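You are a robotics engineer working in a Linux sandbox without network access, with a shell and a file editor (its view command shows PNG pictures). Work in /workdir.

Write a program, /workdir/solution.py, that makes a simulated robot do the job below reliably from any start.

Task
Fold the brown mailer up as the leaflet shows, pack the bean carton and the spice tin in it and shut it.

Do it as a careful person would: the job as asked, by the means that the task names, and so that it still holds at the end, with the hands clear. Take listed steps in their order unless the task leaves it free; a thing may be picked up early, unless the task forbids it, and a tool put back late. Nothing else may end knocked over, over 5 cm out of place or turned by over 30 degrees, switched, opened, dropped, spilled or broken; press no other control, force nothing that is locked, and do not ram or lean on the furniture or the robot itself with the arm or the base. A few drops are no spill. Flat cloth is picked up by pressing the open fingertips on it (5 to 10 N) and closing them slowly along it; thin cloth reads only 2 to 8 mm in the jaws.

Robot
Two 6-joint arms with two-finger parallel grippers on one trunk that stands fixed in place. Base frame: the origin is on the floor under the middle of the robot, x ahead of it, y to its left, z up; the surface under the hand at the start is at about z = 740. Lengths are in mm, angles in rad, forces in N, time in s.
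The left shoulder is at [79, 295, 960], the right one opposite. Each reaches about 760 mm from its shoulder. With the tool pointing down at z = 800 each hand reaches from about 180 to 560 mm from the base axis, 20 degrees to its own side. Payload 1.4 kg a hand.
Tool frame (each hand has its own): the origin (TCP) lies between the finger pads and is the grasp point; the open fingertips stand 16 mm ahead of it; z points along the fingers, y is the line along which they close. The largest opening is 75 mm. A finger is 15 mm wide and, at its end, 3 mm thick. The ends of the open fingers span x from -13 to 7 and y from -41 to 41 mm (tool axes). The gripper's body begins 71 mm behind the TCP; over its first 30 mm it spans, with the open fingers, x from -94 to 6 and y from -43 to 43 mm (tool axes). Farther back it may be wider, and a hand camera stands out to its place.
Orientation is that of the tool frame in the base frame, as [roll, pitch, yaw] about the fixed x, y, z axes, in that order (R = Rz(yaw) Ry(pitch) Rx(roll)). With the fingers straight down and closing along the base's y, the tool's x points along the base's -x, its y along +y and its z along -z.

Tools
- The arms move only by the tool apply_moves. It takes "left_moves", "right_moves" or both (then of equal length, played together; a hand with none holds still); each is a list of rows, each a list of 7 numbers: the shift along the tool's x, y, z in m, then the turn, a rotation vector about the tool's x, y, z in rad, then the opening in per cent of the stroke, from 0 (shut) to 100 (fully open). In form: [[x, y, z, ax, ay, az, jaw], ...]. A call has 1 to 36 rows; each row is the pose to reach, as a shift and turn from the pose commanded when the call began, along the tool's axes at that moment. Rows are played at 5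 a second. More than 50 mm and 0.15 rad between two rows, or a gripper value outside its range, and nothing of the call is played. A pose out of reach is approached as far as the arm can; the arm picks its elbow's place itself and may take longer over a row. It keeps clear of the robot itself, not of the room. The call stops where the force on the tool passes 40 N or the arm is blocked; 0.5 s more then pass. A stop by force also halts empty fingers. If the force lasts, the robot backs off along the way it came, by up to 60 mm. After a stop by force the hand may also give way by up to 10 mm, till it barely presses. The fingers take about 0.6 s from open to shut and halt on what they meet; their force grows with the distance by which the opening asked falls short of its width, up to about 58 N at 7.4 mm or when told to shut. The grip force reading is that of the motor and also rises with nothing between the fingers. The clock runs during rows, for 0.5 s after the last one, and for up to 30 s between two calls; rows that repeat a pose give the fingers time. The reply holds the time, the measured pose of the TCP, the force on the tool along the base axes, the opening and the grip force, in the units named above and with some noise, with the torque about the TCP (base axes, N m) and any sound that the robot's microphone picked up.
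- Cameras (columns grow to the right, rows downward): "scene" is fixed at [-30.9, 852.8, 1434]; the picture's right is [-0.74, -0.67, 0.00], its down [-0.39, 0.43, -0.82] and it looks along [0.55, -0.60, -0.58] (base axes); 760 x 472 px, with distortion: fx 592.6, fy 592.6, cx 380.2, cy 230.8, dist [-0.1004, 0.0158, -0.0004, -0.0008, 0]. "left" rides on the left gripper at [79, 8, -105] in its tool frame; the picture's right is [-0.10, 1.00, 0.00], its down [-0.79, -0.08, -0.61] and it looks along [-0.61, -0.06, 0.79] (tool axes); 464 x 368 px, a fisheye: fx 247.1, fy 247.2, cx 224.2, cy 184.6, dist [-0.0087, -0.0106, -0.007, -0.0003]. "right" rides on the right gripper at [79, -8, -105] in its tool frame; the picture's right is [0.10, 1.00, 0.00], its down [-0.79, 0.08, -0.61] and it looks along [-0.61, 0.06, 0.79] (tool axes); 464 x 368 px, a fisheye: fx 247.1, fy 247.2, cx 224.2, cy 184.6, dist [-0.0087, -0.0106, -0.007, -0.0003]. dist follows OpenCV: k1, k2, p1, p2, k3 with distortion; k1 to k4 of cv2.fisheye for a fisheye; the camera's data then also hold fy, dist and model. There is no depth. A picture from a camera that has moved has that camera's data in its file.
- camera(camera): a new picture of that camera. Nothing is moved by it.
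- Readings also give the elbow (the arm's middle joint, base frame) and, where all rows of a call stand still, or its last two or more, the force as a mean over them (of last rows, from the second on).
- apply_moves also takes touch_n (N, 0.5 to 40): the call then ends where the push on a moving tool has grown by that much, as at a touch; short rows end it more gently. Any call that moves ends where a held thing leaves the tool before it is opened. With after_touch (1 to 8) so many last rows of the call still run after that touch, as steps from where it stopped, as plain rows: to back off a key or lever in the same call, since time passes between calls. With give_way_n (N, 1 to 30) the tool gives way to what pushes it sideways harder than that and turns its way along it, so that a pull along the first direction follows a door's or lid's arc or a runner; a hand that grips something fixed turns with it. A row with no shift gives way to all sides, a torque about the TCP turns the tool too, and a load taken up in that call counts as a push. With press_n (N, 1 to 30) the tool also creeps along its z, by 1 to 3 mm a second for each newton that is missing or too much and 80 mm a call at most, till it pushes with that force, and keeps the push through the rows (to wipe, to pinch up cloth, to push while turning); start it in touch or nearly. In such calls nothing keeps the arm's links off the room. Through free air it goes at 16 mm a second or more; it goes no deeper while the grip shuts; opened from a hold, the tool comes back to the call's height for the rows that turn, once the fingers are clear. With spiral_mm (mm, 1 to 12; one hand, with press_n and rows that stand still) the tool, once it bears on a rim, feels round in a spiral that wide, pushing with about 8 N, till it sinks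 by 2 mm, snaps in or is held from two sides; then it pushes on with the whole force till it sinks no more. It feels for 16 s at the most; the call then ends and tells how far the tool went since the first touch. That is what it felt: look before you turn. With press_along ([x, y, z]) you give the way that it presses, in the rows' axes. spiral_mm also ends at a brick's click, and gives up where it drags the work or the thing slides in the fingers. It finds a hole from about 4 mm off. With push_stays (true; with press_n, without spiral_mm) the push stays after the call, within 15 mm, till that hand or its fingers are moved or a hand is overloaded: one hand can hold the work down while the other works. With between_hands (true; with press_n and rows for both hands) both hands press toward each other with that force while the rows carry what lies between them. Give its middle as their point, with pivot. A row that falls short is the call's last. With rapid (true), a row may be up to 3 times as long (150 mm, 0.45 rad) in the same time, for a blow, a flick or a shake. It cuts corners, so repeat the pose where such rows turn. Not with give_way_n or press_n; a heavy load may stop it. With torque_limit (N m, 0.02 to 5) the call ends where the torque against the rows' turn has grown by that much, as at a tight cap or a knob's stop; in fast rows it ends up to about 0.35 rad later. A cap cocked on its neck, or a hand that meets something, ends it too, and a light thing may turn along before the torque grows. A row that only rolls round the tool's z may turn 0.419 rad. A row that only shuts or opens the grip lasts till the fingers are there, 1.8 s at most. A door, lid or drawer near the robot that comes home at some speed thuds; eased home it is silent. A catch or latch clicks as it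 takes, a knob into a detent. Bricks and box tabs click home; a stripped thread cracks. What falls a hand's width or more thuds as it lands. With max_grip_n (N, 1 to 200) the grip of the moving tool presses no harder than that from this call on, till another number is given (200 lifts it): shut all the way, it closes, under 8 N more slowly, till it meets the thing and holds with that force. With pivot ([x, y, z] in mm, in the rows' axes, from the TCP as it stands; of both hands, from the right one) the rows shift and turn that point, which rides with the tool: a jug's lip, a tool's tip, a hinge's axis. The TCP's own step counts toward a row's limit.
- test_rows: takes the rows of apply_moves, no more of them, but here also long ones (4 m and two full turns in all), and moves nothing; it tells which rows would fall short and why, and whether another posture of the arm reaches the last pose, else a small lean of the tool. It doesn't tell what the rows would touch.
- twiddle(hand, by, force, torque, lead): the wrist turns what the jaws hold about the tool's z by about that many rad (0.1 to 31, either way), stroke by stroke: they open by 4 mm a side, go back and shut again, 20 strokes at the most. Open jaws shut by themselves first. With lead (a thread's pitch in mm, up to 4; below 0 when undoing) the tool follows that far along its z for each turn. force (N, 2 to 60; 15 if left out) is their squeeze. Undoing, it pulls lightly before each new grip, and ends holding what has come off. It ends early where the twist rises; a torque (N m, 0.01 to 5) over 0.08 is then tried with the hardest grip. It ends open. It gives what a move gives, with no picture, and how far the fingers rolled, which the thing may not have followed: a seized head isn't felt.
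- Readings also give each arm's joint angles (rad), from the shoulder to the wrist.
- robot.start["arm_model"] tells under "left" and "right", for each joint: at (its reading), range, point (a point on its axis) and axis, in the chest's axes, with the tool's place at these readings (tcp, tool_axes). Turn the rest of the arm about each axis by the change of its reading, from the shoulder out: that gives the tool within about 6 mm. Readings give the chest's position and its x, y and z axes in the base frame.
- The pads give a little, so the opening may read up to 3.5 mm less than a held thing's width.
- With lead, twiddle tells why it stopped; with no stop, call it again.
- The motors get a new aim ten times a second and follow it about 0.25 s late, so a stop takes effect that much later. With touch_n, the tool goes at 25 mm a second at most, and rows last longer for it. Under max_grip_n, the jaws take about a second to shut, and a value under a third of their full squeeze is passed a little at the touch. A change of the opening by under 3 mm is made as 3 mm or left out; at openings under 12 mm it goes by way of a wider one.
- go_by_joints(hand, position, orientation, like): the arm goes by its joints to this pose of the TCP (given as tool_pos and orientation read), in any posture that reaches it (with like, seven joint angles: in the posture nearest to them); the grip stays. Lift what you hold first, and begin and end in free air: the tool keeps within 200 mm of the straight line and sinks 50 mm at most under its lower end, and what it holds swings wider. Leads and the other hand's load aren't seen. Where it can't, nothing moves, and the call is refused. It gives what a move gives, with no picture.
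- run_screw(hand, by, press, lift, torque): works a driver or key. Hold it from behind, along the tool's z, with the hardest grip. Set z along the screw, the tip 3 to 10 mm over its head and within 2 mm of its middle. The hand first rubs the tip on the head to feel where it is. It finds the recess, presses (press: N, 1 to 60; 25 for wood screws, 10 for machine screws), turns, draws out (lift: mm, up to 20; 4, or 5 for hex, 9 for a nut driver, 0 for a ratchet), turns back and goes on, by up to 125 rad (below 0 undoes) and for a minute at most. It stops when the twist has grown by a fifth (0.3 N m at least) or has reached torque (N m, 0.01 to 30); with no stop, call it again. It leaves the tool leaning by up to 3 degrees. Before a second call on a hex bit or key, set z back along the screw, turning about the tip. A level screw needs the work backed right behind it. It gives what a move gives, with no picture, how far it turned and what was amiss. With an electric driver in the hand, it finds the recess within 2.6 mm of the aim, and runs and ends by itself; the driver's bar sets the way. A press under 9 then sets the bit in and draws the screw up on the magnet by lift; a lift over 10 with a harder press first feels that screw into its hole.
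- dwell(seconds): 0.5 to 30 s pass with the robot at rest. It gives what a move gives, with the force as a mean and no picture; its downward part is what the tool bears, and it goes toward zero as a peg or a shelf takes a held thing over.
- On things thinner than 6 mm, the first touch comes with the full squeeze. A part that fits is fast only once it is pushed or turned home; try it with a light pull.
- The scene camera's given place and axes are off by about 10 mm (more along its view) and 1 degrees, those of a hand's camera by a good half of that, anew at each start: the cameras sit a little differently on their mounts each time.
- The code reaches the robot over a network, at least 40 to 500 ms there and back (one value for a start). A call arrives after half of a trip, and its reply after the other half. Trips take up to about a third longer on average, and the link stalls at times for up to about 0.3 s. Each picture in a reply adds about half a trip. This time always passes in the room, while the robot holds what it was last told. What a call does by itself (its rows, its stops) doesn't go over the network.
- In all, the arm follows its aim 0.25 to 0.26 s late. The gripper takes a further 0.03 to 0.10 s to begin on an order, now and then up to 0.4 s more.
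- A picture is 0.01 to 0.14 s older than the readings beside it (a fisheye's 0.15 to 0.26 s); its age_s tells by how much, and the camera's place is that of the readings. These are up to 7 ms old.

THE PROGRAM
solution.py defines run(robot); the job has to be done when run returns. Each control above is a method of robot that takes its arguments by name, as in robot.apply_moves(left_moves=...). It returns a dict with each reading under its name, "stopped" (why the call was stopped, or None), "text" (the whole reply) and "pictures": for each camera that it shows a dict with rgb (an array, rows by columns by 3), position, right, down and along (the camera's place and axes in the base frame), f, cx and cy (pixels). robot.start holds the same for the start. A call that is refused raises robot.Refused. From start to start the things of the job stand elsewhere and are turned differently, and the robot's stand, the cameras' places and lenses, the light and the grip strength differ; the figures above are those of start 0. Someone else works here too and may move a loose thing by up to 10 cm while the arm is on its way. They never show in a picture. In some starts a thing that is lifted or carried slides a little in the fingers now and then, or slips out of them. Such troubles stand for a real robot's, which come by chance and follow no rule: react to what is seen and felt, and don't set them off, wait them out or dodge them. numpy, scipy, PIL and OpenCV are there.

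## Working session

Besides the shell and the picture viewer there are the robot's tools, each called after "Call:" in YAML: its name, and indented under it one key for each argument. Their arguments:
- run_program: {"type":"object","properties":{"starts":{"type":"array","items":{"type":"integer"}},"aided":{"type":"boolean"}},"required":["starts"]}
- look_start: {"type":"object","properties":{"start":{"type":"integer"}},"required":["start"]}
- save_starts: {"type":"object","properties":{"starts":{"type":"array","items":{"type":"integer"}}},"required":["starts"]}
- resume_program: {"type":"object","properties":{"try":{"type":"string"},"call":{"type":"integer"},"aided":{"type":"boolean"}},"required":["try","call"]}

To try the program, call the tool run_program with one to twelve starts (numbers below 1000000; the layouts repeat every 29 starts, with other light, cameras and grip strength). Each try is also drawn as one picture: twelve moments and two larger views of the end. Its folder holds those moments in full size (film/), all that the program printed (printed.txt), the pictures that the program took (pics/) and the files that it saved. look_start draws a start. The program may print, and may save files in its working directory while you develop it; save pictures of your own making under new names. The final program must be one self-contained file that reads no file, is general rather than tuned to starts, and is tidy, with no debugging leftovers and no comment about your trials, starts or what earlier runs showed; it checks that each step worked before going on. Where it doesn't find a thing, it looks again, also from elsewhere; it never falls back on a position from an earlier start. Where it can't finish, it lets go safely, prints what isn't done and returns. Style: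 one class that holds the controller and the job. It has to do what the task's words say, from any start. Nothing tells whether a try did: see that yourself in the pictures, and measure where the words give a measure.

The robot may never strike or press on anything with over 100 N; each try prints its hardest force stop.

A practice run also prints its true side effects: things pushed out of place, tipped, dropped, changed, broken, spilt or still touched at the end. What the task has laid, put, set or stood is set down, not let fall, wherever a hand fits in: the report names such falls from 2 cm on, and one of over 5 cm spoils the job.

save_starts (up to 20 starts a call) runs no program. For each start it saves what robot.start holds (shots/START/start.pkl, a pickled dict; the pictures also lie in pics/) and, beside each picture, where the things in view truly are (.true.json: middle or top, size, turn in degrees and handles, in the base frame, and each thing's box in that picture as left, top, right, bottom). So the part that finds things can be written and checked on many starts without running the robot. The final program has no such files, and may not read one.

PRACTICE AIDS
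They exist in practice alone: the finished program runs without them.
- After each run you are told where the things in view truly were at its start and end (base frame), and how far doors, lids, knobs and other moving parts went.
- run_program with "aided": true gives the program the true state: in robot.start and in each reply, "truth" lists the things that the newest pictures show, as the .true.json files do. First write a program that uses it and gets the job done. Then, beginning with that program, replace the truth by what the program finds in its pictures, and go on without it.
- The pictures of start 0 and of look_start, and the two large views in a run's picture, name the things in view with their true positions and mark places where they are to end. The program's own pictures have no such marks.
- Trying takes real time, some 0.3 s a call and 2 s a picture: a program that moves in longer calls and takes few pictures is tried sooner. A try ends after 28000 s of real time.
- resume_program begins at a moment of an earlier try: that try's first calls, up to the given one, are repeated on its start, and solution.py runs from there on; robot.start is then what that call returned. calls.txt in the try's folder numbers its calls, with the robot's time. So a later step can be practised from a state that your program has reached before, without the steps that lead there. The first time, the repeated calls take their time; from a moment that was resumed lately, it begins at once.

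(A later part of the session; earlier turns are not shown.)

```bash
cd /workdir; cat src/00_head.py src/10_model.py
```

```text
"""Folds a roll-end mailer up from its flat blank, packs a carton and a tin in it and shuts it.

Lengths are in mm, forces in N, angles in degrees (joint angles in rad). The mailer's own frame
lies on the table under the middle of its floor, y toward the lid and x toward its right side.
"""
import re
from collections import namedtuple
from types import SimpleNamespace

import cv2
import numpy as np
from numpy.linalg import inv, norm
from scipy.ndimage import map_coordinates
from scipy.optimize import least_squares
from scipy.spatial.transform import Rotation

HANDS = ('left', 'right')
TABLE = 740.0
UP = np.array([0.0, 0.0, 1.0])
TIP = np.array([5.0, 0.0, 16.0])                    # the fingertips' middle in the tool frame
STROKE = 75.0
JOINTS = [0, 1, 3, 4, 5, 6]                         # the readings that belong to real joints
STIFFNESS = np.array([300, 330, 330, 16, 16, 9.0])  # N m per rad
FRICTION = np.radians([.07, .3, .17, .8, .8, .7])   # how far a joint trails its command
SAG = np.radians([0, 0, 0, .45, 0, -.15])
WRIST = np.array([[88, 0, -122, 18], [-45, 0, -235, 48], [-112, 0, -175, 33], [-44, 0, -80, 50]])
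TRUNK = 178                                         # the balls of WRIST stay ahead of this x

Way = namedtuple('Way', 'axes tip force gap')


class Snag(Exception):
    """A step has not worked."""


def vec(*values):
    return np.array(values, float)


def unit(v):
    return np.asarray(v, float) / norm(v)


def cos_sin(degrees):
    return np.cos(np.radians(degrees)), np.sin(np.radians(degrees))


def wrap(degrees):
    return (degrees + 180) % 360 - 180


def spin(vector):
    return cv2.Rodrigues(np.asarray(vector, float))[0]


def unspin(axes):
    return Rotation.from_matrix(axes).as_rotvec()


def rx(degrees):
    return spin([np.radians(degrees), 0, 0])


def ry(degrees):
    return spin([0, np.radians(degrees), 0])


def rz(degrees):
    return spin([0, 0, np.radians(degrees)])


def pose(axes=np.eye(3), origin=(0, 0, 0)):
    matrix = np.eye(4)
    matrix[:3, :3], matrix[:3, 3] = axes, origin
    return matrix


def flat_pose(x, y, yaw):
    return pose(rz(yaw), (x, y, TABLE))


def yaw_of(frame):
    return np.degrees(np.arctan2(frame[1, 0], frame[0, 0]))


def twist(six):
    return pose(spin(six[3:]), six[:3])


def untwist(frame):
    return np.r_[frame[:3, 3], unspin(frame[:3, :3])]


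def hinged(point, axis, degrees):
    axes = spin(np.radians(degrees) * np.asarray(axis, float))
    return pose(axes, point - axes @ point)


def apply(frame, points):
    return np.asarray(points, float) @ frame[:3, :3].T + frame[:3, 3]


def aim(azimuth, tilt):
    """Tool axes whose fingers lean by tilt from straight down toward the azimuth."""
    return rz(azimuth) @ ry(-tilt) @ np.diag([-1.0, 1, -1])


def shifted(way, step):
    return way._replace(tip=way.tip + step)


def blend(a, b, share):
    """The way that lies this share of the way from a to b."""
    return Way(a.axes @ spin(share * unspin(a.axes.T @ b.axes)),
               *(u + share * (v - u) for u, v in zip(a[1:], b[1:])))


def forward(arm, q):
    """The tool's pose at these joint angles, and its Jacobian."""
    frame, axes, points = np.eye(4), [], []
    for axis, point, angle in zip(arm.axes, arm.points, q - arm.zero):
        axes.append(frame[:3, :3] @ axis)
        points.append(apply(frame, point))
        frame = frame @ hinged(point, axis, np.degrees(angle))
    frame = frame @ arm.tool
    return frame, np.r_[np.cross(axes, frame[:3, 3] - points).T, np.transpose(axes)]


def inverse(arm, way, q=None):
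    """Joint angles that put the fingertips at the way, or None."""
    origin = way.tip - way.axes @ TIP
    if q is None:
        bearing = np.arctan2(*(origin - arm.points[0])[1::-1])
        q = vec(bearing * arm.axes[0, 2], .7, 1.4, 1, 1.57, 0)
    weight = vec(1, 1, 1, 200, 200, 200)
    for _ in range(60):
        frame, jacobian = forward(arm, q)
        error = weight * np.r_[origin - frame[:3, 3], unspin(way.axes @ frame[:3, :3].T)]
        if norm(error) < .05:
            return q
        jacobian = jacobian * weight[:, None]
        step = np.linalg.solve(jacobian.T @ jacobian + 25 * np.eye(6), jacobian.T @ error)
        q = np.clip(q + step * min(1, .4 / np.abs(step).max()), *arm.limits.T)
    return None
def orthonormal(matrix):
    left, _, right = np.linalg.svd(matrix)
    return left @ right


def camera_pose(picture):
    axes = np.c_[picture['right'], picture['down'], picture['along']]
    return pose(orthonormal(axes), picture['position'])


def mirrored(outline):
    return [(-x, y) for x, y in outline[::-1]]


def make_panels():
    """Each panel's parent, a point and the axis of its hinge, and its outline in the blank."""
    middle = {
        'floor': (None, 0, [(103.3, -61.6), (103.3, 61.6)]),
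        'front': ('floor', -61.6, [(10, -129), (100, -129), (100, -61.6)]),
        'back': ('floor', 61.7, [(100, 61.7), (100, 129.6)]),
        'lid': ('back', 129.6, [(92, 129.6), (92, 249.3)]),
        'tuck': ('lid', 249.3, [(86, 249.3), (86, 292), (81, 304), (69, 310.5)])}
    sides = {
        'front ear': ('front', 100, [(100, -128), (131, -125), (155.5, -112), (155.5, -67),
                                     (100, -66)]),
        'back ear': ('back', 100, [(100, 66), (155.5, 67), (155.5, 112), (131, 125), (100, 128)]),
        'wing': ('lid', 92, [(92, 133), (110, 140.5), (122, 150), (133, 162), (143, 175),
                             (149, 185), (149, 222), (92, 243)]),
        'outer': ('floor', 103.3, [(103.3, -62), (171.3, -62), (171.3, 62), (103.3, 62)]),
        'ridge': ('outer', 171.3, [(171.3, -58.5), (178, -58.5), (178, 58.5), (171.3, 58.5)]),
        'inner': ('ridge', 178, [(178, -58.5), (242, -55.7), (242, -45), (245, -42), (245, -23),
                                 (242, -20), (242, 20), (245, 23), (245, 42), (242, 45),
                                 (242, 55.7), (178, 58.5)])}
    panels = {name: (parent, vec(0, y, 0), vec(np.sign(y), 0, 0), np.array(half + mirrored(half)))
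              for name, (parent, y, half) in middle.items()}
    for name, (parent, x, outline) in sides.items():
        for side in (1, -1):
            panels[name, side] = ((parent, side) if parent in sides else parent,
                                  vec(side * x, 0, 0), vec(0, -side, 0),
                                  np.array(outline if side > 0 else mirrored(outline)))
    return panels


PANELS = make_panels()
HINGES = list(PANELS)[1:]
WALLS = {-1: 'front', 1: 'back'}
NOTCHES = {'front ear': ((163, -68), (173, -79)), 'back ear': ((163, 68), (173, 79)),
           'wing': ((122, 137), (140, 143)), 'tuck': ((94, 250), (106, 258))}


def panel_frames(folds):
    """Each panel's middle plane in the mailer's frame."""
    frames = {'floor': pose(origin=1.5 * UP)}
    for name in HINGES:
        parent, point, axis, _ = PANELS[name]
        frames[name] = frames[parent] @ hinged(point, axis, folds[name])
    return frames


def between(start, goal):
    """Poses on the table that lead from the start to the goal in small steps."""
    turn = wrap(yaw_of(goal) - yaw_of(start))
    count = 1 + int(max(norm(goal[:3, 3] - start[:3, 3]), 3.5 * abs(turn)) / 14)
    return [pose(rz(turn * share) @ start[:3, :3], (start + share * (goal - start))[:3, 3])
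            for share in np.linspace(0, 1, count + 1)]


def notch_track(notch, frames):
    """Where a fingertip goes that enters a notch and rides in it through the frames."""
    name, side = notch
    inside, outside = (vec(side * x, y, 0) for x, y in NOTCHES[name])
    return np.array([apply(frames[0], outside), *[apply(frame, inside) for frame in frames]])


def across(lean, tilt=10):
    """Fingers that close along the mailer's y, leaning to its front by lean and to its left."""
    return rx(-lean) @ aim(180, tilt)


def along(lean, tilt):
    """Fingers that close along the mailer's x, leaning to its left by lean and to its back."""
    return ry(lean) @ aim(90, tilt)
```

```bash
cd /workdir; cat src/30_motion.py
```

```text
class Packer:
    """The controller and the job."""

    def __init__(self, robot):
        self.robot = robot
        self.reply = robot.start
        self.arms = {hand: self.new_arm(hand) for hand in HANDS}
        self.box = np.eye(4)
        self.folds = dict.fromkeys(HINGES, 0.0)
        self.clicks = 0
        self.pinned = None
        self.assign('right')

    # ---- Arms

    def new_arm(self, hand):
        model, chest = self.reply['arm_model'][hand], vec(*self.reply['chest position'])
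        read = self.read_pose(hand)
        arm = SimpleNamespace(
            zero=np.array(model['at'])[JOINTS], limits=np.array(model['range'])[JOINTS],
            points=np.array(model['point'])[JOINTS] + chest,
            axes=np.array([unit(model['axis'][joint]) for joint in JOINTS]),
            tool=pose(orthonormal(np.transpose(model['tool_axes'])), model['tcp'] + chest),
            mount=inv(read) @ camera_pose(self.reply['pictures'][hand]),
            bias=np.zeros(6), shift=np.zeros(3), drift=np.zeros(6), told=read)
        arm.q = arm.pull = self.read_joints(hand)
        arm.way = Way(read[:3, :3], apply(read, TIP), np.zeros(3), STROKE)
        return arm

    def read_pose(self, hand):
        axes = Rotation.from_euler('xyz', self.reply[hand + '_orientation']).as_matrix()
        return pose(axes, self.reply[hand + '_tool_pos'])

    def read_joints(self, hand):
        return np.array(self.reply[hand + '_joint angles'])[JOINTS]

    def read_force(self, hand):
        return np.array(self.reply.get(hand + '_mean force', self.reply[hand + '_wrist_force']))

    def read_gap(self, hand):
        return self.reply[hand + '_finger_gap']

    def tool_pose(self, hand):
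        """Where the tool truly is, as far as is known."""
        arm = self.arms[hand]
        return pose(origin=arm.shift) @ forward(arm, self.read_joints(hand) + arm.bias)[0]

    def call(self, control, **arguments):
        self.reply = getattr(self.robot, control)(**arguments)
        self.clicks += self.reply['text'].count('click')
        return self.reply

    def picture(self, camera):
        return self.robot.camera(camera=camera)['pictures'][camera]

    def reaches(self, hand, way, margin=.2):
        """Whether the hand gets to the way well within its joints' ranges and off the trunk."""
        arm = self.arms[hand]
        if ((WRIST[:, :3] - TIP) @ way.axes[0] + way.tip[0] - WRIST[:, 3]).min() < TRUNK:
            return False
        q = inverse(arm, way)
        return q is not None and np.abs(arm.limits.T - q).min() > margin

    def command(self, arm, way):
        """The pose to ask of the soft joints so that the tips get to the way with its force."""
        q = inverse(arm, way, arm.q)
        if q is None:
            raise Snag('a pose is out of reach')
        wrench = np.r_[way.force, np.cross(way.axes @ TIP, way.force)]
        pull = q + forward(arm, q)[1].T @ wrench / 1000 / STIFFNESS
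        arm.drift = np.clip(arm.drift + (pull - arm.pull) / (.4 * FRICTION), -1, 1)
        arm.q, arm.pull, arm.way = q, pull, way
        return forward(arm, pull - arm.bias + SAG + FRICTION * arm.drift)[0]

    def settle(self, hand):
        """Take the place where the hand has got to as its aim."""
        arm = self.arms[hand]
        arm.q = arm.pull = self.read_joints(hand) + arm.bias
        frame = forward(arm, arm.q)[0]
        arm.way = Way(frame[:3, :3], apply(frame, TIP), np.zeros(3), arm.way.gap)

    def legs(self, ways):
        """Per leg of the ways, each moving hand's aim; a pin answers the working hand's push."""
        last = {hand: self.arms[hand].way for hand in HANDS}
        for index in range(max(map(len, ways.values()))):
            leg = {}
            for hand, path in ways.items():
                way = path[min(index, len(path) - 1)]
                leg[hand] = way._replace(tip=way.tip - self.arms[hand].shift,
                                         gap=last[hand].gap if way.gap is None else way.gap)
            if self.pinned and self.helper not in ways:
                answer = leg[self.worker].force * [-.6, -.6, 0] - self.pinned * UP
                leg[self.helper] = last[self.helper]._replace(force=answer)
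            last.update(leg)
            yield leg

    def play(self, ways, step=30, hold=0, **options):
        """Move the hands through their ways together, by at most step a row."""
        rows = []
        for leg in self.legs(ways):
            starts = {hand: self.arms[hand].way for hand in leg}
            count = max(max(norm(b.tip - a.tip) / step, norm(unspin(a.axes.T @ b.axes)) / .13,
                            norm(b.force - a.force) / 5, .5)
                        for a, b in zip(starts.values(), leg.values()))
            for share in np.linspace(0, 1, int(np.ceil(count - .01)) + 1)[1:]:
                row = {}
                for hand in leg:
                    way = blend(starts[hand], leg[hand], share)
                    row[hand] = self.command(self.arms[hand], way), way.gap
                rows += self.bridge(rows[-1] if rows else None, row)
        rows += rows[-1:] * hold
        while rows:
            rows = self.bridge(None, rows[0]) + rows[1:]
            rows = rows[self.send(rows[:36], options):]

    def bridge(self, before, row):
        """The row, after as many rows as the controller needs between it and the one before."""
        starts = {hand: before[hand][0] if before else self.arms[hand].told for hand in row}
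        steps = {hand: untwist(inv(starts[hand]) @ row[hand][0]) for hand in row}
        count = 1 + int(max(max(norm(s[:3]) / 48, norm(s[3:]) / .145) for s in steps.values()))
        return [{hand: (starts[hand] @ twist(steps[hand] * index / count), row[hand][1])
                 for hand in row} for index in range(1, count + 1)]

    def send(self, rows, options):
        """Play rows of poses and gaps; gives how many were played."""
        moves = {}
        for hand in rows[0]:
            back = inv(self.arms[hand].told)
            moves[hand + '_moves'] = [
                (untwist(back @ row[hand][0]) / [1000, 1000, 1000, 1, 1, 1]).tolist()
                + [float(np.clip(100 * row[hand][1] / STROKE, 0, 100))] for row in rows]
            self.arms[hand].told = rows[-1][hand][0]
        reply = self.call('apply_moves', **moves, **options)
        if not reply['stopped'] and 'out of reach' not in reply['text']:
            return len(rows)
        for hand in HANDS:
            self.arms[hand].told = self.read_pose(hand)
        slipped = re.search(r'row (\d+).*held thing left', reply['text'])
        if slipped:
            return max(1, int(slipped[1]))
        for hand in HANDS:
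            self.settle(hand)
        self.pinned = None
        raise Snag(reply['stopped'] or 'a pose is out of reach')

    def jump(self, hand, way):
        """Go to a way in free air by the joints."""
        arm = self.arms[hand]
        way = way._replace(tip=way.tip - arm.shift, gap=arm.way.gap)
        q = inverse(arm, way)
        if q is None:
            raise Snag('a pose is out of reach')
        arm.q = q
        told = self.command(arm, way)
        self.call('go_by_joints', hand=hand, position=told[:3, 3].tolist(),
                  orientation=Rotation.from_matrix(told[:3, :3]).as_euler('xyz').tolist(),
                  like=np.insert(q, 2, 0).tolist())
        arm.told = told

    # ---- Moves in the mailer's frame

    def assign(self, worker, side=1):
        """Name the working hand; with side -1 all ways are mirrored to the mailer's left."""
        self.worker, self.helper = worker, HANDS[worker == 'left']
        self.mirror = vec(side, 1, 1)

    def way(self, axes, tip, force=(0, 0, 0), gap=None):
        frame = self.box[:3, :3] * self.mirror
        return Way(frame @ axes * self.mirror[[1, 0, 2]], apply(self.box, tip * self.mirror),
                   frame @ force, gap)

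    def work(self, *ways, **options):
        self.play({self.worker: ways}, **options)

    def help(self, *ways, **options):
        self.play({self.helper: ways}, **options)

    def tip(self, hand):
        return apply(inv(self.box) @ self.tool_pose(hand), TIP) * self.mirror

    def land(self, hand, way):
        """Lower the fingertips onto the surface on which the way lies, and learn their height."""
        self.play({hand: [way._replace(tip=way.tip + 7 * UP)]})
        for depth in range(-3, 16, 2):
            self.play({hand: [way._replace(tip=way.tip - depth * UP)]}, step=3, hold=1)
            height = apply(self.tool_pose(hand), TIP)[2] - way.tip[2]
            push = self.read_force(hand)[2]
            if push > 9 or (push > 4.5 and height + depth > 2.5):
                self.arms[hand].shift = self.arms[hand].shift - (height + .07 * push) * UP
                return
        raise Snag('the fingers have met no surface')

    def bear_down(self, hand, way, push):
        """Press the fingertips on a surface; gives the force to ask for that push."""
        arm = self.arms[hand]
        self.land(hand, way)
        self.settle(hand)
        anchor = arm.way._replace(tip=arm.way.tip + arm.shift)
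        self.play({hand: [anchor._replace(force=-.6 * push * UP)]}, hold=1)
        asked = push * np.clip(.6 * push / max(self.read_force(hand)[2], 1), .5, 1.5)
        self.play({hand: [anchor._replace(force=-asked * UP)]}, hold=1)
        return asked

    def pin(self, axes, x, y, push=20):
        """Hold the mailer's floor down with the helping hand while the other one works."""
        self.help(self.way(axes, (x, y, 22), gap=0))
        self.pinned = self.bear_down(self.helper, self.way(axes, (x, y, 3)), push)

    def let_up(self, hand, height=25):
        arm = self.arms[hand]
        eased = arm.way._replace(tip=arm.way.tip + arm.shift, force=np.zeros(3))
        self.play({hand: [eased, eased._replace(tip=eased.tip + height * UP)]})

    def unpin(self, height=25):
        self.pinned = None
        self.let_up(self.helper, height)
```

```bash
cd /workdir; cat src/50_job.py; cat dev/harness.py
```

```text
    # ---- Moving the blank

    def slide(self, notches, goal, push=7):
        """Push the blank to the goal between two fingertips that stand in opposite notches."""
        ways = {}
        for hand, notch in zip(HANDS, notches):
            track = notch_track(notch, between(self.box, goal))
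            axes = self.leaning(hand, track)
            self.jump(hand, Way(axes, track[0] + 50 * UP, np.zeros(3), None))
            self.play({hand: [Way(axes, track[0] + 20 * UP, np.zeros(3), 0)]})
            self.land(hand, Way(axes, track[0], np.zeros(3), 0))
            ways[hand] = [Way(axes, tip, push * (.7 * step / max(norm(step), 2) - UP), 0)
                          for tip, step in zip(track[1:], np.diff(track, axis=0))]
        for first in [0, *range(1, len(track) - 1, 3)]:
            self.play({hand: ways[hand][first:first + (3 if first else 1)] for hand in HANDS})
            for hand in HANDS:
                self.arms[hand].shift[2] -= apply(self.tool_pose(hand), TIP)[2] - TABLE + .4
        for hand in HANDS:
            self.let_up(hand, 60)

    def leaning(self, hand, track):
        """Tool axes, leaning in from the hand's side, with which it can follow the track."""
        for tilt in (10, 20, 30):
            for azimuth in (55, 35, 75, 15, 95):
                axes = aim(azimuth if hand == 'right' else -azimuth, tilt)
                if all(self.reaches(hand, Way(axes, tip, 0, 0)) for tip in
                       (track[0] + 50 * UP, *track[::3], track[-1], track[-1] + 60 * UP)):
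                    return axes

    # ---- Folding

    def pry(self, axes, edge, inward, hinge, push, lift, upto, follow=0):
        """Raise a panel that lies flat by the friction of a fingertip pushed against its edge."""
        edge, inward, hinge = vec(*edge, 0), vec(*inward, 0), vec(*hinge, 0)
        before = edge - 10 * inward
        self.work(self.way(axes, before + 25 * UP, gap=0))
        self.land(self.worker, self.way(axes, before))
        self.work(self.way(axes, before + 1.5 * UP), self.way(axes, edge + 3 * inward + UP),
                  step=5, hold=1)
        self.work(*[self.way(axes, edge + 3 * inward - UP, share * push * inward - 3 * UP)
                    for share in (0, 0, .33, .67, 1)], hold=1)
        ways = []
        for angle in range(0, upto + 1, 2):
            swing = hinged(hinge, np.cross(UP, inward), angle)
            point = apply(swing, edge + .5 * UP)
            force = swing[:3, :3] @ (push * inward + lift * min(1, angle / 18) * UP)
            turned = spin(follow * unspin(swing[:3, :3])) @ axes
            ways.append(self.way(turned, point + 3 * inward, force))
        self.work(*ways)
        held = (self.tip(self.worker) - point) @ inward < 20
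        self.work(self.way(turned, point - 8 * inward + 5 * UP),
                  self.way(turned, before + (point[2] + 5) * UP), step=20)
        return held

    def on_wall(self, end, angle, reach=56, depth=4.5, force=1):
        """A way with the fingertips at the outer face of the back (end 1) or the front wall."""
        c, s = cos_sin(angle)
        outward, inward = vec(0, end * c, s), vec(0, -end * s, c)
        tip = vec(22 * (end < 0), end * 61.7, 1.5) + reach * outward - depth * inward
        if end > 0:
            axes = across(np.interp(angle, [70, 150], [57, 20]), np.interp(angle, [65, 110], [28, 12]))
        else:
            axes = across(np.interp(angle, [20, 90, 145], [0, -35, -48]), 15)
        return self.way(axes, np.maximum(tip, (-np.inf, -np.inf, 1)), force * 370 / reach * inward)

    def wall_angle(self, end):
        """The angle of a wall, as told by the fingertips that press on it."""
        _, y, z = self.tip(self.worker) - vec(0, end * 61.7, 1.5)
        return np.degrees(np.arctan2(z, end * y) - np.arcsin(4 / np.hypot(y, z)))

    def press_wall(self, end, angle, target):
        """Press a wall on from this angle till it is at the target, then let it spring back."""
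        for _ in range(8):
            short = target - self.wall_angle(end)
            if short < 1.5 or norm(self.read_force(self.worker)) > 24:
                break
            angles = angle + np.linspace(0, min(7, short + 1), 4)[1:]
            self.work(*[self.on_wall(end, a) for a in angles], hold=1)
            angle = angles[-1]
        self.work(*[self.on_wall(end, a, force=np.interp(a, [.6 * target, target], [0, .8]))
                    for a in np.arange(self.wall_angle(end), .55 * target, -10)],
                  self.on_wall(end, 70, 70, 25, 0))

    def crease_wall(self, end, target):
        rest = self.folds[WALLS[end]]
        self.work(self.on_wall(end, min(70, rest), 56, 20, 0),
                  *[self.on_wall(end, a, force=np.interp(a, [rest, 125], [0, 1]))
                    for a in np.linspace(rest, target - 12, 12)], hold=1)
        self.press_wall(end, target - 12, target)

    def raise_back(self):
        axes = across(57, 28)
        self.work(self.way(axes, (0, 335, 60)))
        self.land(self.worker, self.way(axes, (0, 330, 0)))
        self.work(self.way(axes, (0, 330, 2)), self.way(axes, (0, 265, 2)), step=12, hold=1)
        lift = [self.on_wall(1, a, 200 + .4 * a, np.interp(a, [0, 30, 55], [14, 10, 3]),
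                             np.interp(a, [5, 25], [0, 1])) for a in range(4, 65, 4)]
        reach_in = [self.on_wall(1, a, reach, force=0)
                    for a, reach in ((62, 170), (50, 130), (30, 90), (18, 56))]
        sweep = [self.on_wall(1, a, force=np.interp(a, [30, 60], [0, 1])) for a in range(24, 127, 6)]
        self.work(*lift, *reach_in, *sweep, hold=1)
        self.press_wall(1, 126, 136)

    def raise_front(self):
        def under(angle):
            c, s = cos_sin(angle)
            tip = vec(22, -67.8 - 67.4 * c - 1.5 * s, max(.5, 67.4 * s - 1.5 * c - 11.5))
            force = (np.interp(angle, [10, 28], [0, 5.6]) * vec(0, s, c)
                     + np.interp(angle, [40, 80], [9, 0]) * vec(0, c, -s))
            axes = across(np.interp(angle, [20, 90], [0, -35]), 15)
            return blend(self.way(axes, tip, force, 0), self.on_wall(-1, angle)._replace(gap=0),
                         np.interp(angle, [85, 110], [0, 1]))

        start = self.folds['front']
        self.work(shifted(under(start), self.box[:3, :3] @ (0, -10, 1))._replace(force=np.zeros(3)), step=8)
        self.work(*[under(a) for a in [start, *np.arange(start, 116, 6)]], hold=1)
        self.press_wall(-1, 112, 105)

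    def carry(self, goal):
        """Slide the half-folded mailer to the goal by its front wall."""
        c, s = cos_sin(self.folds['front'])
        grip, axes = vec(25, -61.6 - 42 * c, 42 * s), across(0, 15)
        self.work(self.way(axes, grip + 70 * UP, gap=36), self.way(axes, grip), hold=1)
        self.work(self.way(axes, grip, gap=0), hold=3, max_grip_n=20)
        self.settle(self.worker)
        held = inv(self.box) @ pose(self.arms[self.worker].way.axes, self.arms[self.worker].way.tip + self.arms[self.worker].shift + 3 * UP)
        ways = [Way((frame @ held)[:3, :3], (frame @ held)[:3, 3], np.zeros(3), 0)
                for frame in between(self.box, goal)]
        self.work(*ways, hold=2)
        self.box = goal
        self.work(ways[-1]._replace(tip=ways[-1].tip - 3 * UP, gap=36), hold=3, max_grip_n=200)
        self.let_up(self.worker, 70)

    def fold_ear(self, end, target):
        """Sweep the front (end -1) or the back ear in and past square, low over the floor."""
        axes = aim(135, 47) @ rz(106) if end > 0 else aim(160, 52) @ rz(76)

        def behind(angle):
            c, s = cos_sin(angle)
            return self.way(axes, (100 + 44 * c + 5 * s, end * (64 - 44 * s + 6 * c), 17))

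        self.work(self.way(axes, (205, end * 110, 70), gap=0), self.way(axes, (190, end * 110, 17)),
                  self.way(axes, (140, end * 110, 17)))
        self.work(*[behind(a) for a in [*range(-20, target, 20), target]], step=12, hold=1)
        self.work(behind(110), self.way(axes, (130, end * 10, 25)), self.way(axes, (205, end * 10, 70)))

    def roll_side(self):
        """Raise a side wall, roll its inner wall over the ears and press the tabs home."""
        def finger(x, z, lean, force=(0, 0, 0), gap=0):
            return self.way(along(lean, 25), vec(x, -8, z) + ry(lean) @ (gap / 2, 0, 0), force, gap)

        def on_outer(angle):
            c, s = cos_sin(angle)
            reach, depth = np.interp(angle, [30, 70], [118, 110]), np.interp(angle, [20, 45], [12, 3])
            return finger(103.3 + reach * c + depth * s, max(3, 1.5 + reach * s - depth * c), 58,
                          2.2 * vec(-s, 0, c), np.interp(angle, [45, 90], [0, 58]))

        def on_inner(angle):
            c, s = cos_sin(angle)
            x, z = 103.3 - 42 * s + 3 * c, 69.5 + 42 * c + 3 * s
            return finger(x, z, min(58, np.degrees(np.arctan2(z - 55, 111 - x))),
                          np.interp(angle, [70, 110], [5, 3]) * vec(-c * (c > 0), 0, -s),
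                          min(58, np.hypot(z - 55, 111 - x)))

        self.work(finger(262, 30, 30), finger(262, 6, 58), finger(222, 4, 58))
        self.work(*[on_outer(a) for a in range(10, 91, 10)], step=15)
        self.work(*[on_inner(a) for a in range(10, 71, 15)], step=12)
        self.work(*[on_inner(a) for a in range(80, 111, 10)], step=12)
        self.work(finger(68, 40, 0, -3 * UP, 43), finger(76, 24, 0, -3 * UP, 36), step=8, hold=1)
        self.work(finger(76, 24, 0, gap=36)._replace(gap=0), hold=4, max_grip_n=25)
        axes, clicks = along(0, 46), self.clicks
        self.work(self.way(along(0, 25), (100, -8, 24)), hold=2)
        self.work(self.way(along(0, 25), (100, -8, 24), gap=15), hold=2, max_grip_n=200)
        self.work(self.way(axes, (100, 28, 24)), step=8)
        self.work(self.way(axes, (100, 28, 24), gap=10), hold=5)
        for z in (18, 13, 9, 5, 2, -1, -4):
            self.work(self.way(axes, (100, 28, z)), step=2, hold=1)
            if self.clicks >= clicks + 2 or self.read_force(self.worker)[2] > 33:
                break
        self.work(self.way(axes, (100, 28, 20)), self.way(axes, (100, 28, 20), gap=36), hold=2)
        self.work(self.way(along(0, 25), (100, -8, 110)))
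import sys,os,glob,pickle,inspect,copy
sys.path.insert(0,'/workdir/dev')
SRC=''.join(open(f).read()+('' if f.endswith(('30_motion.py',)) or int(os.path.basename(f)[:2])>=30 else '\n\n') for f in sorted(glob.glob('/workdir/src/[0-9]*.py')))
open('sol.py','w').write(SRC)
exec(compile(SRC,'sol.py','exec'))
np.set_printoptions(precision=1,suppress=True,linewidth=160)
import lib,cal,box as BX
np.set_printoptions(precision=0,suppress=True,linewidth=160)
NAMES={'front wall':'front','back wall':'back','lid':'lid','tuck flap':'tuck'}
for s_,S_ in (('right',1),('left',-1)):
    for a_,c_ in (('front ear',)*2,('back ear',)*2,('lid wing','wing'),('outer wall','outer'),('wall top','ridge'),('inner wall','inner')): NAMES[s_+' '+a_]=(c_,S_)
SHORT={k:(k if isinstance(k,str) else {'front ear':'fear','back ear':'bear','ridge':'top'}.get(k[0],k[0])+'RL'[k[1]<0]) for k in HINGES}
def tfolds(truth): return {NAMES[n]:t['now'] for n,t in truth.items() if n in NAMES}
def tbox(truth): t=truth['brown mailer']; return flat_pose(*t['centre'][:2],t['yaw'])
class Dev(Packer):
    aided=True; verbose=False; clear=True
    def __init__(s,robot):
        Packer.__init__(s,robot); s.n=0; s.truth={}; s.boot(); s.note(robot.start)
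    def boot(s): s.states={}; s.shots=[]; s.trace=open('trace.txt','w'); s.warned=set()
    def note(s,r):
        for t in r.get('truth',[]) or []: s.truth[t['name'].replace('brown mailer ','')]=t
    def snap(s):
        d={k:v for k,v in s.__dict__.items() if k not in('robot','states','shots','trace','warned')}; d['reply']={k:v for k,v in s.reply.items() if k!='pictures'}
        s.states[s.n]=pickle.dumps(d)
    def save(s): s.snap(); pickle.dump(s.states,open('states.pkl','wb')); pickle.dump(s.shots,open('shots.pkl','wb')); s.trace.flush()
    def out(s,*a,show=False):
        print(*a,file=s.trace)
        if show or s.verbose: print(*a)
    def call(s,control,**kw):
        s.n+=1; r=Packer.call(s,control,**kw); s.note(r)
        extra=[l[:130] for l in r['text'].split('\n') if l and not l.startswith(('t:','left_','right_','chest','left joints','right joints','stops so far','left picture','right picture','picture'))]
        if extra and control!='camera': s.out('  [%d]'%s.n,extra,show=True)
        return r
    def where(s):
        for f in inspect.stack(0)[2:]:
            if f.function not in('play','work','help','jump','land','bear_down','let_up'): return '%s:%d'%(f.function,f.lineno)
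    def status(s,tag='',hands=None,show=False):
        o='[%d] %s'%(s.n,tag)
        for h in hands or [s.worker]: o+=' %s(%.0f %.0f %.1f) F(%.0f %.0f %.0f)'%(h[0],*s.tip(h),*(s.box[:3,:3].T@s.read_force(h)*s.mirror))+(' g%.1f/%.0f'%(s.read_gap(h),s.reply[h+'_grip_force']) if s.read_gap(h)>1 else '')
        if 'brown mailer' in s.truth:
            m=s.truth['brown mailer']; b=' | %d %d %d %d%s '%(*m['centre'],m['yaw'],' tilt %s'%m['tilt'] if m['tilt'] else ''); o+=b if show or b!=getattr(s,'lastb',0) else ' | '; s.lastb=b
            f=tfolds(s.truth); old=getattr(s,'shown',{}); o+=' '.join('%s=%.0f'%(SHORT[k],a) for k,a in f.items() if abs(a-old.get(k,0))>(1.5 if not show else -1) and (not show or abs(a)>1))
            s.shown={k:a if abs(a-old.get(k,0))>1.5 else old.get(k,0) for k,a in f.items()}
        s.out(o,show=show)
    def check(s):
        if not(s.clear and 'brown mailer' in s.truth): return
        ang={SHORT[k]:a for k,a in tfolds(s.truth).items()}; M=tbox(s.truth)
        for h in HANDS:
            for m in BX.check(h,inv(M)@s.tool_pose(h),s.read_gap(h)/.75,ang,M,lim=5,q0=s.read_joints(h)).split(' | '):
                if m and not m.startswith(('tip','fing')) and (h,m) not in s.warned: s.warned.add((h,m)); s.out('     !',h,m)
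        g=BX.gap(s.tool_pose('left'),s.tool_pose('right'))
        if -500<g<8: s.out('     ! GAP',g)
    def command(s,arm,way):
        r=Packer.command(s,arm,way); s.rec.append((HANDS[arm is s.arms['right']],arm.q.copy(),way.gap,arm.shift)); return r
    def pathcheck(s,f0,qs,M):
        import coll
        f1=tfolds(s.truth) if s.aided else s.folds; worst={}
        ang={SHORT[k]:a for k,a in f0.items()}; moving={SHORT[k] for k in f0 if abs(f0[k]-f1.get(k,0))>6}
        for n,(p,*_) in BX.PAN.items():
            if p in moving: moving.add(n)
        for i,(h,q,gap,sh) in enumerate(s.rec):
            qs[h]=q; G=inv(M)@pose(origin=sh)@forward(s.arms[h],q)[0]
            g=coll.gapq(qs['left'],qs['right'])
            if g<12 and g<worst.get('GAP',(99,))[0]: worst['GAP']=(g,apply(G,TIP))
            for m in BX.check(h,G,gap/.75,ang,M,lim=4,q0=q).split(' | '):
                if not m or m.startswith(('tip','fing','UNR')) or m.split()[0].split('-')[-1] in moving: continue
                k,v=m.rsplit(' ',1); k=h[0]+' '+k
                if float(v)<worst.get(k,(999,))[0]: worst[k]=(float(v),apply(G,TIP))
        worst={k:v for k,v in worst.items() if (k,round(v[0])) not in getattr(s,'said',())}; s.said=getattr(s,'said',set())|{(k,round(v[0])) for k,v in worst.items()}
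        if worst: s.out('     !',' '.join('%s %.0f@%s'%(k,v,str(p.round()).replace('. ',' ').replace('  ',' ')) for k,(v,p) in worst.items()))
    def play(s,ways,**kw):
        s.snap(); s.rec=[]; f0=dict(tfolds(s.truth) if s.aided else s.folds); qs={h:s.arms[h].q for h in HANDS}
        M=tbox(s.truth) if s.aided else s.box
        try: Packer.play(s,ways,**kw)
        finally:
            if inspect.stack(0)[1].function!='land':
                s.status(s.where(),list(ways))
                if s.clear: s.pathcheck(f0,qs,M)
            s.rec=[]
    def jump(s,h,w): s.snap(); s.rec=[]; Packer.jump(s,h,w)
    def land(s,h,w): Packer.land(s,h,w); s.out('   land',h,'%.1f'%s.arms[h].shift[2],s.read_force(h))
    def picture(s,c):
        s.snap(); s.n+=1; r=s.robot.camera(camera=c); s.note(r); p=r['pictures'][c]
        s.shots.append(dict(n=s.n,cam=c,pic=p,truth=copy.deepcopy(s.truth),state=s.states[s.n-1])); return p
    pic=picture
    def tpark(s,name,h,to):
        t=s.truth[name]; c=vec(*t['centre'][:2],743); rad=np.degrees(np.arctan2(c[1]-(300 if h=='left' else -300),c[0]-60))
        R=aim((t['yaw']-rad+90)%180-90+rad,15); W=lambda p,z,g=None: Way(R,vec(p[0],p[1],z),np.zeros(3),g)
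        s.jump(h,W(c,800)); s.play({h:[W(c,790,75),W(c,745)]},hold=2); s.play({h:[W(c,745,0)]},hold=3,max_grip_n=12)
        s.play({h:[W(c,790),W(to,790),W(to,750)]},hold=1); s.play({h:[W(to,744)]},step=4,hold=1); s.play({h:[W(to,744,75)]},hold=2,max_grip_n=200); s.play({h:[W(to,830)]})
    def away(s,h): s.jump(h,Way(aim(20 if h=='right' else -20,0),vec(320,300 if h=='left' else -300,880),np.zeros(3),None))
    def peek(s):
        s.box=s.off@tbox(s.truth); s.folds.update(tfolds(s.truth))
    def old_calibrate(s):
        M=tbox(s.truth); obs={h:[] for h in HANDS}; op={h:[] for h in HANDS}
        cals={h:cal.Cal(lib.Kin(s.robot.start['arm_model'][h]),s.arms[h].mount) for h in HANDS}
        for h,sg in (('left',1),('right',-1)):
            for p,az,tl in [((330,100,930),-20,-5),((400,60,860),-90,0),((300,20,850),0,10),((420,100,870),20,-15),((350,30,880),-70,-5)]:
                s.jump(h,Way(aim(sg*az,tl),vec(*p)*[1,sg,1]-16*UP,np.zeros(3),None)); s.call('dwell',seconds=.5); pic=s.pic(h)
                C,k,e=cal.fit_flat(pic,inv(lib.camT(pic))@M,wins=(36,24,12,6,3,3)); op[h].append(pic)
                if k>120: obs[h].append((pic,s.read_joints(h),C,cal.flat_info(pic,C)))
            s.jump(h,Way(aim(0,0),vec(300,sg*280,884),np.zeros(3),None))
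        s.box,r=cal.bundle(cals,obs,{h:cal.mount_obs(op[h],cals[h].nominal) for h in HANDS},M); s.off=s.box@inv(M)
        for h in HANDS:
            a=s.arms[h]; a.bias=cals[h].dq; a.mount=twist(cals[h].mx)@a.mount; s.settle(h); s.out(h,len(obs[h]),np.degrees(a.bias))
def resume(robot,run,n):
    st=pickle.load(open(glob.glob('/workdir/runs/%s*/states.pkl'%run)[0],'rb')); s=Dev.__new__(Dev); s.__dict__.update(pickle.loads(st[n])); s.robot=robot; s.boot(); return s
def guard(s,f):
    try: f(s)
    except Snag as e: s.out('SNAG',e,show=True); import traceback; print([(x.name,x.lineno) for x in traceback.extract_tb(e.__traceback__)])
    finally: s.status('end',HANDS,show=True); s.save()

class Dry(Dev):
    """No robot: moves are only checked."""
    aided=False
    def call(s,c,**k): s.n+=1; return dict(stopped=None,text='')
    def snap(s): pass
    def status(s,tag='',*a,**k): s.tag=tag
    def out(s,*a,**k): print(s.tag,*a)
    def tool_pose(s,h): a=s.arms[h]; return pose(origin=a.shift)@forward(a,a.q)[0]
    def read_force(s,h): return np.zeros(3)
    def settle(s,h): pass
    def land(s,h,w): s.play({h:[w]})
    def bear_down(s,h,w,p): s.play({h:[w]}); return p
def dry(run,n,box=None,**folds):
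    st=pickle.load(open(glob.glob('/workdir/runs/%s*/states.pkl'%run)[0],'rb')); s=Dry.__new__(Dry); s.__dict__.update(pickle.loads(st[n])); s.tag=''
    s.folds.update(tfolds(s.truth)); s.box=tbox(s.truth) if box is None else flat_pose(*box)
    for k in HINGES:
        if SHORT[k] in folds: s.folds[k]=folds[SHORT[k]]
    return s
def clearance(s,h,way,skip=('base',),parts_skip=('tip',),**ang):
    """min distance hand-panels, (value,what); None if out of reach"""
    import coll
    q=inverse(s.arms[h],way)
    if q is None: return (-99,'unreach'),None
    a={SHORT[k]:v for k,v in s.folds.items()}; a.update(ang); G=inv(s.box)@forward(s.arms[h],q)[0]; C=coll.centres(h,q)
    parts={k:(apply(G,P),r) for k,(P,r) in BX.handpts((way.gap or 0)/.75).items() if k not in parts_skip}; parts['wrist']=(apply(inv(s.box),C[6:13]),coll.SP[6:13,4]-3)
    o=[((BX.pdist(apply(inv(F),P),BX.PAN[n][3])-r).min(),k+'-'+n) for n,F in BX.panels(a).items() if n not in skip for k,(P,r) in parts.items()]
    o+=[((C[7:,0]-coll.SP[7:,4]).min()-165,'trunk'),(np.degrees(np.abs(s.arms[h].limits.T-q).min())-5,'limit')]
    o+=[((parts[k][0][:,2]-parts[k][1]).min(),k+'-table') for k in ('body','cam','wrist')]
    v=min(o); return (round(v[0]),v[1]),q
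```

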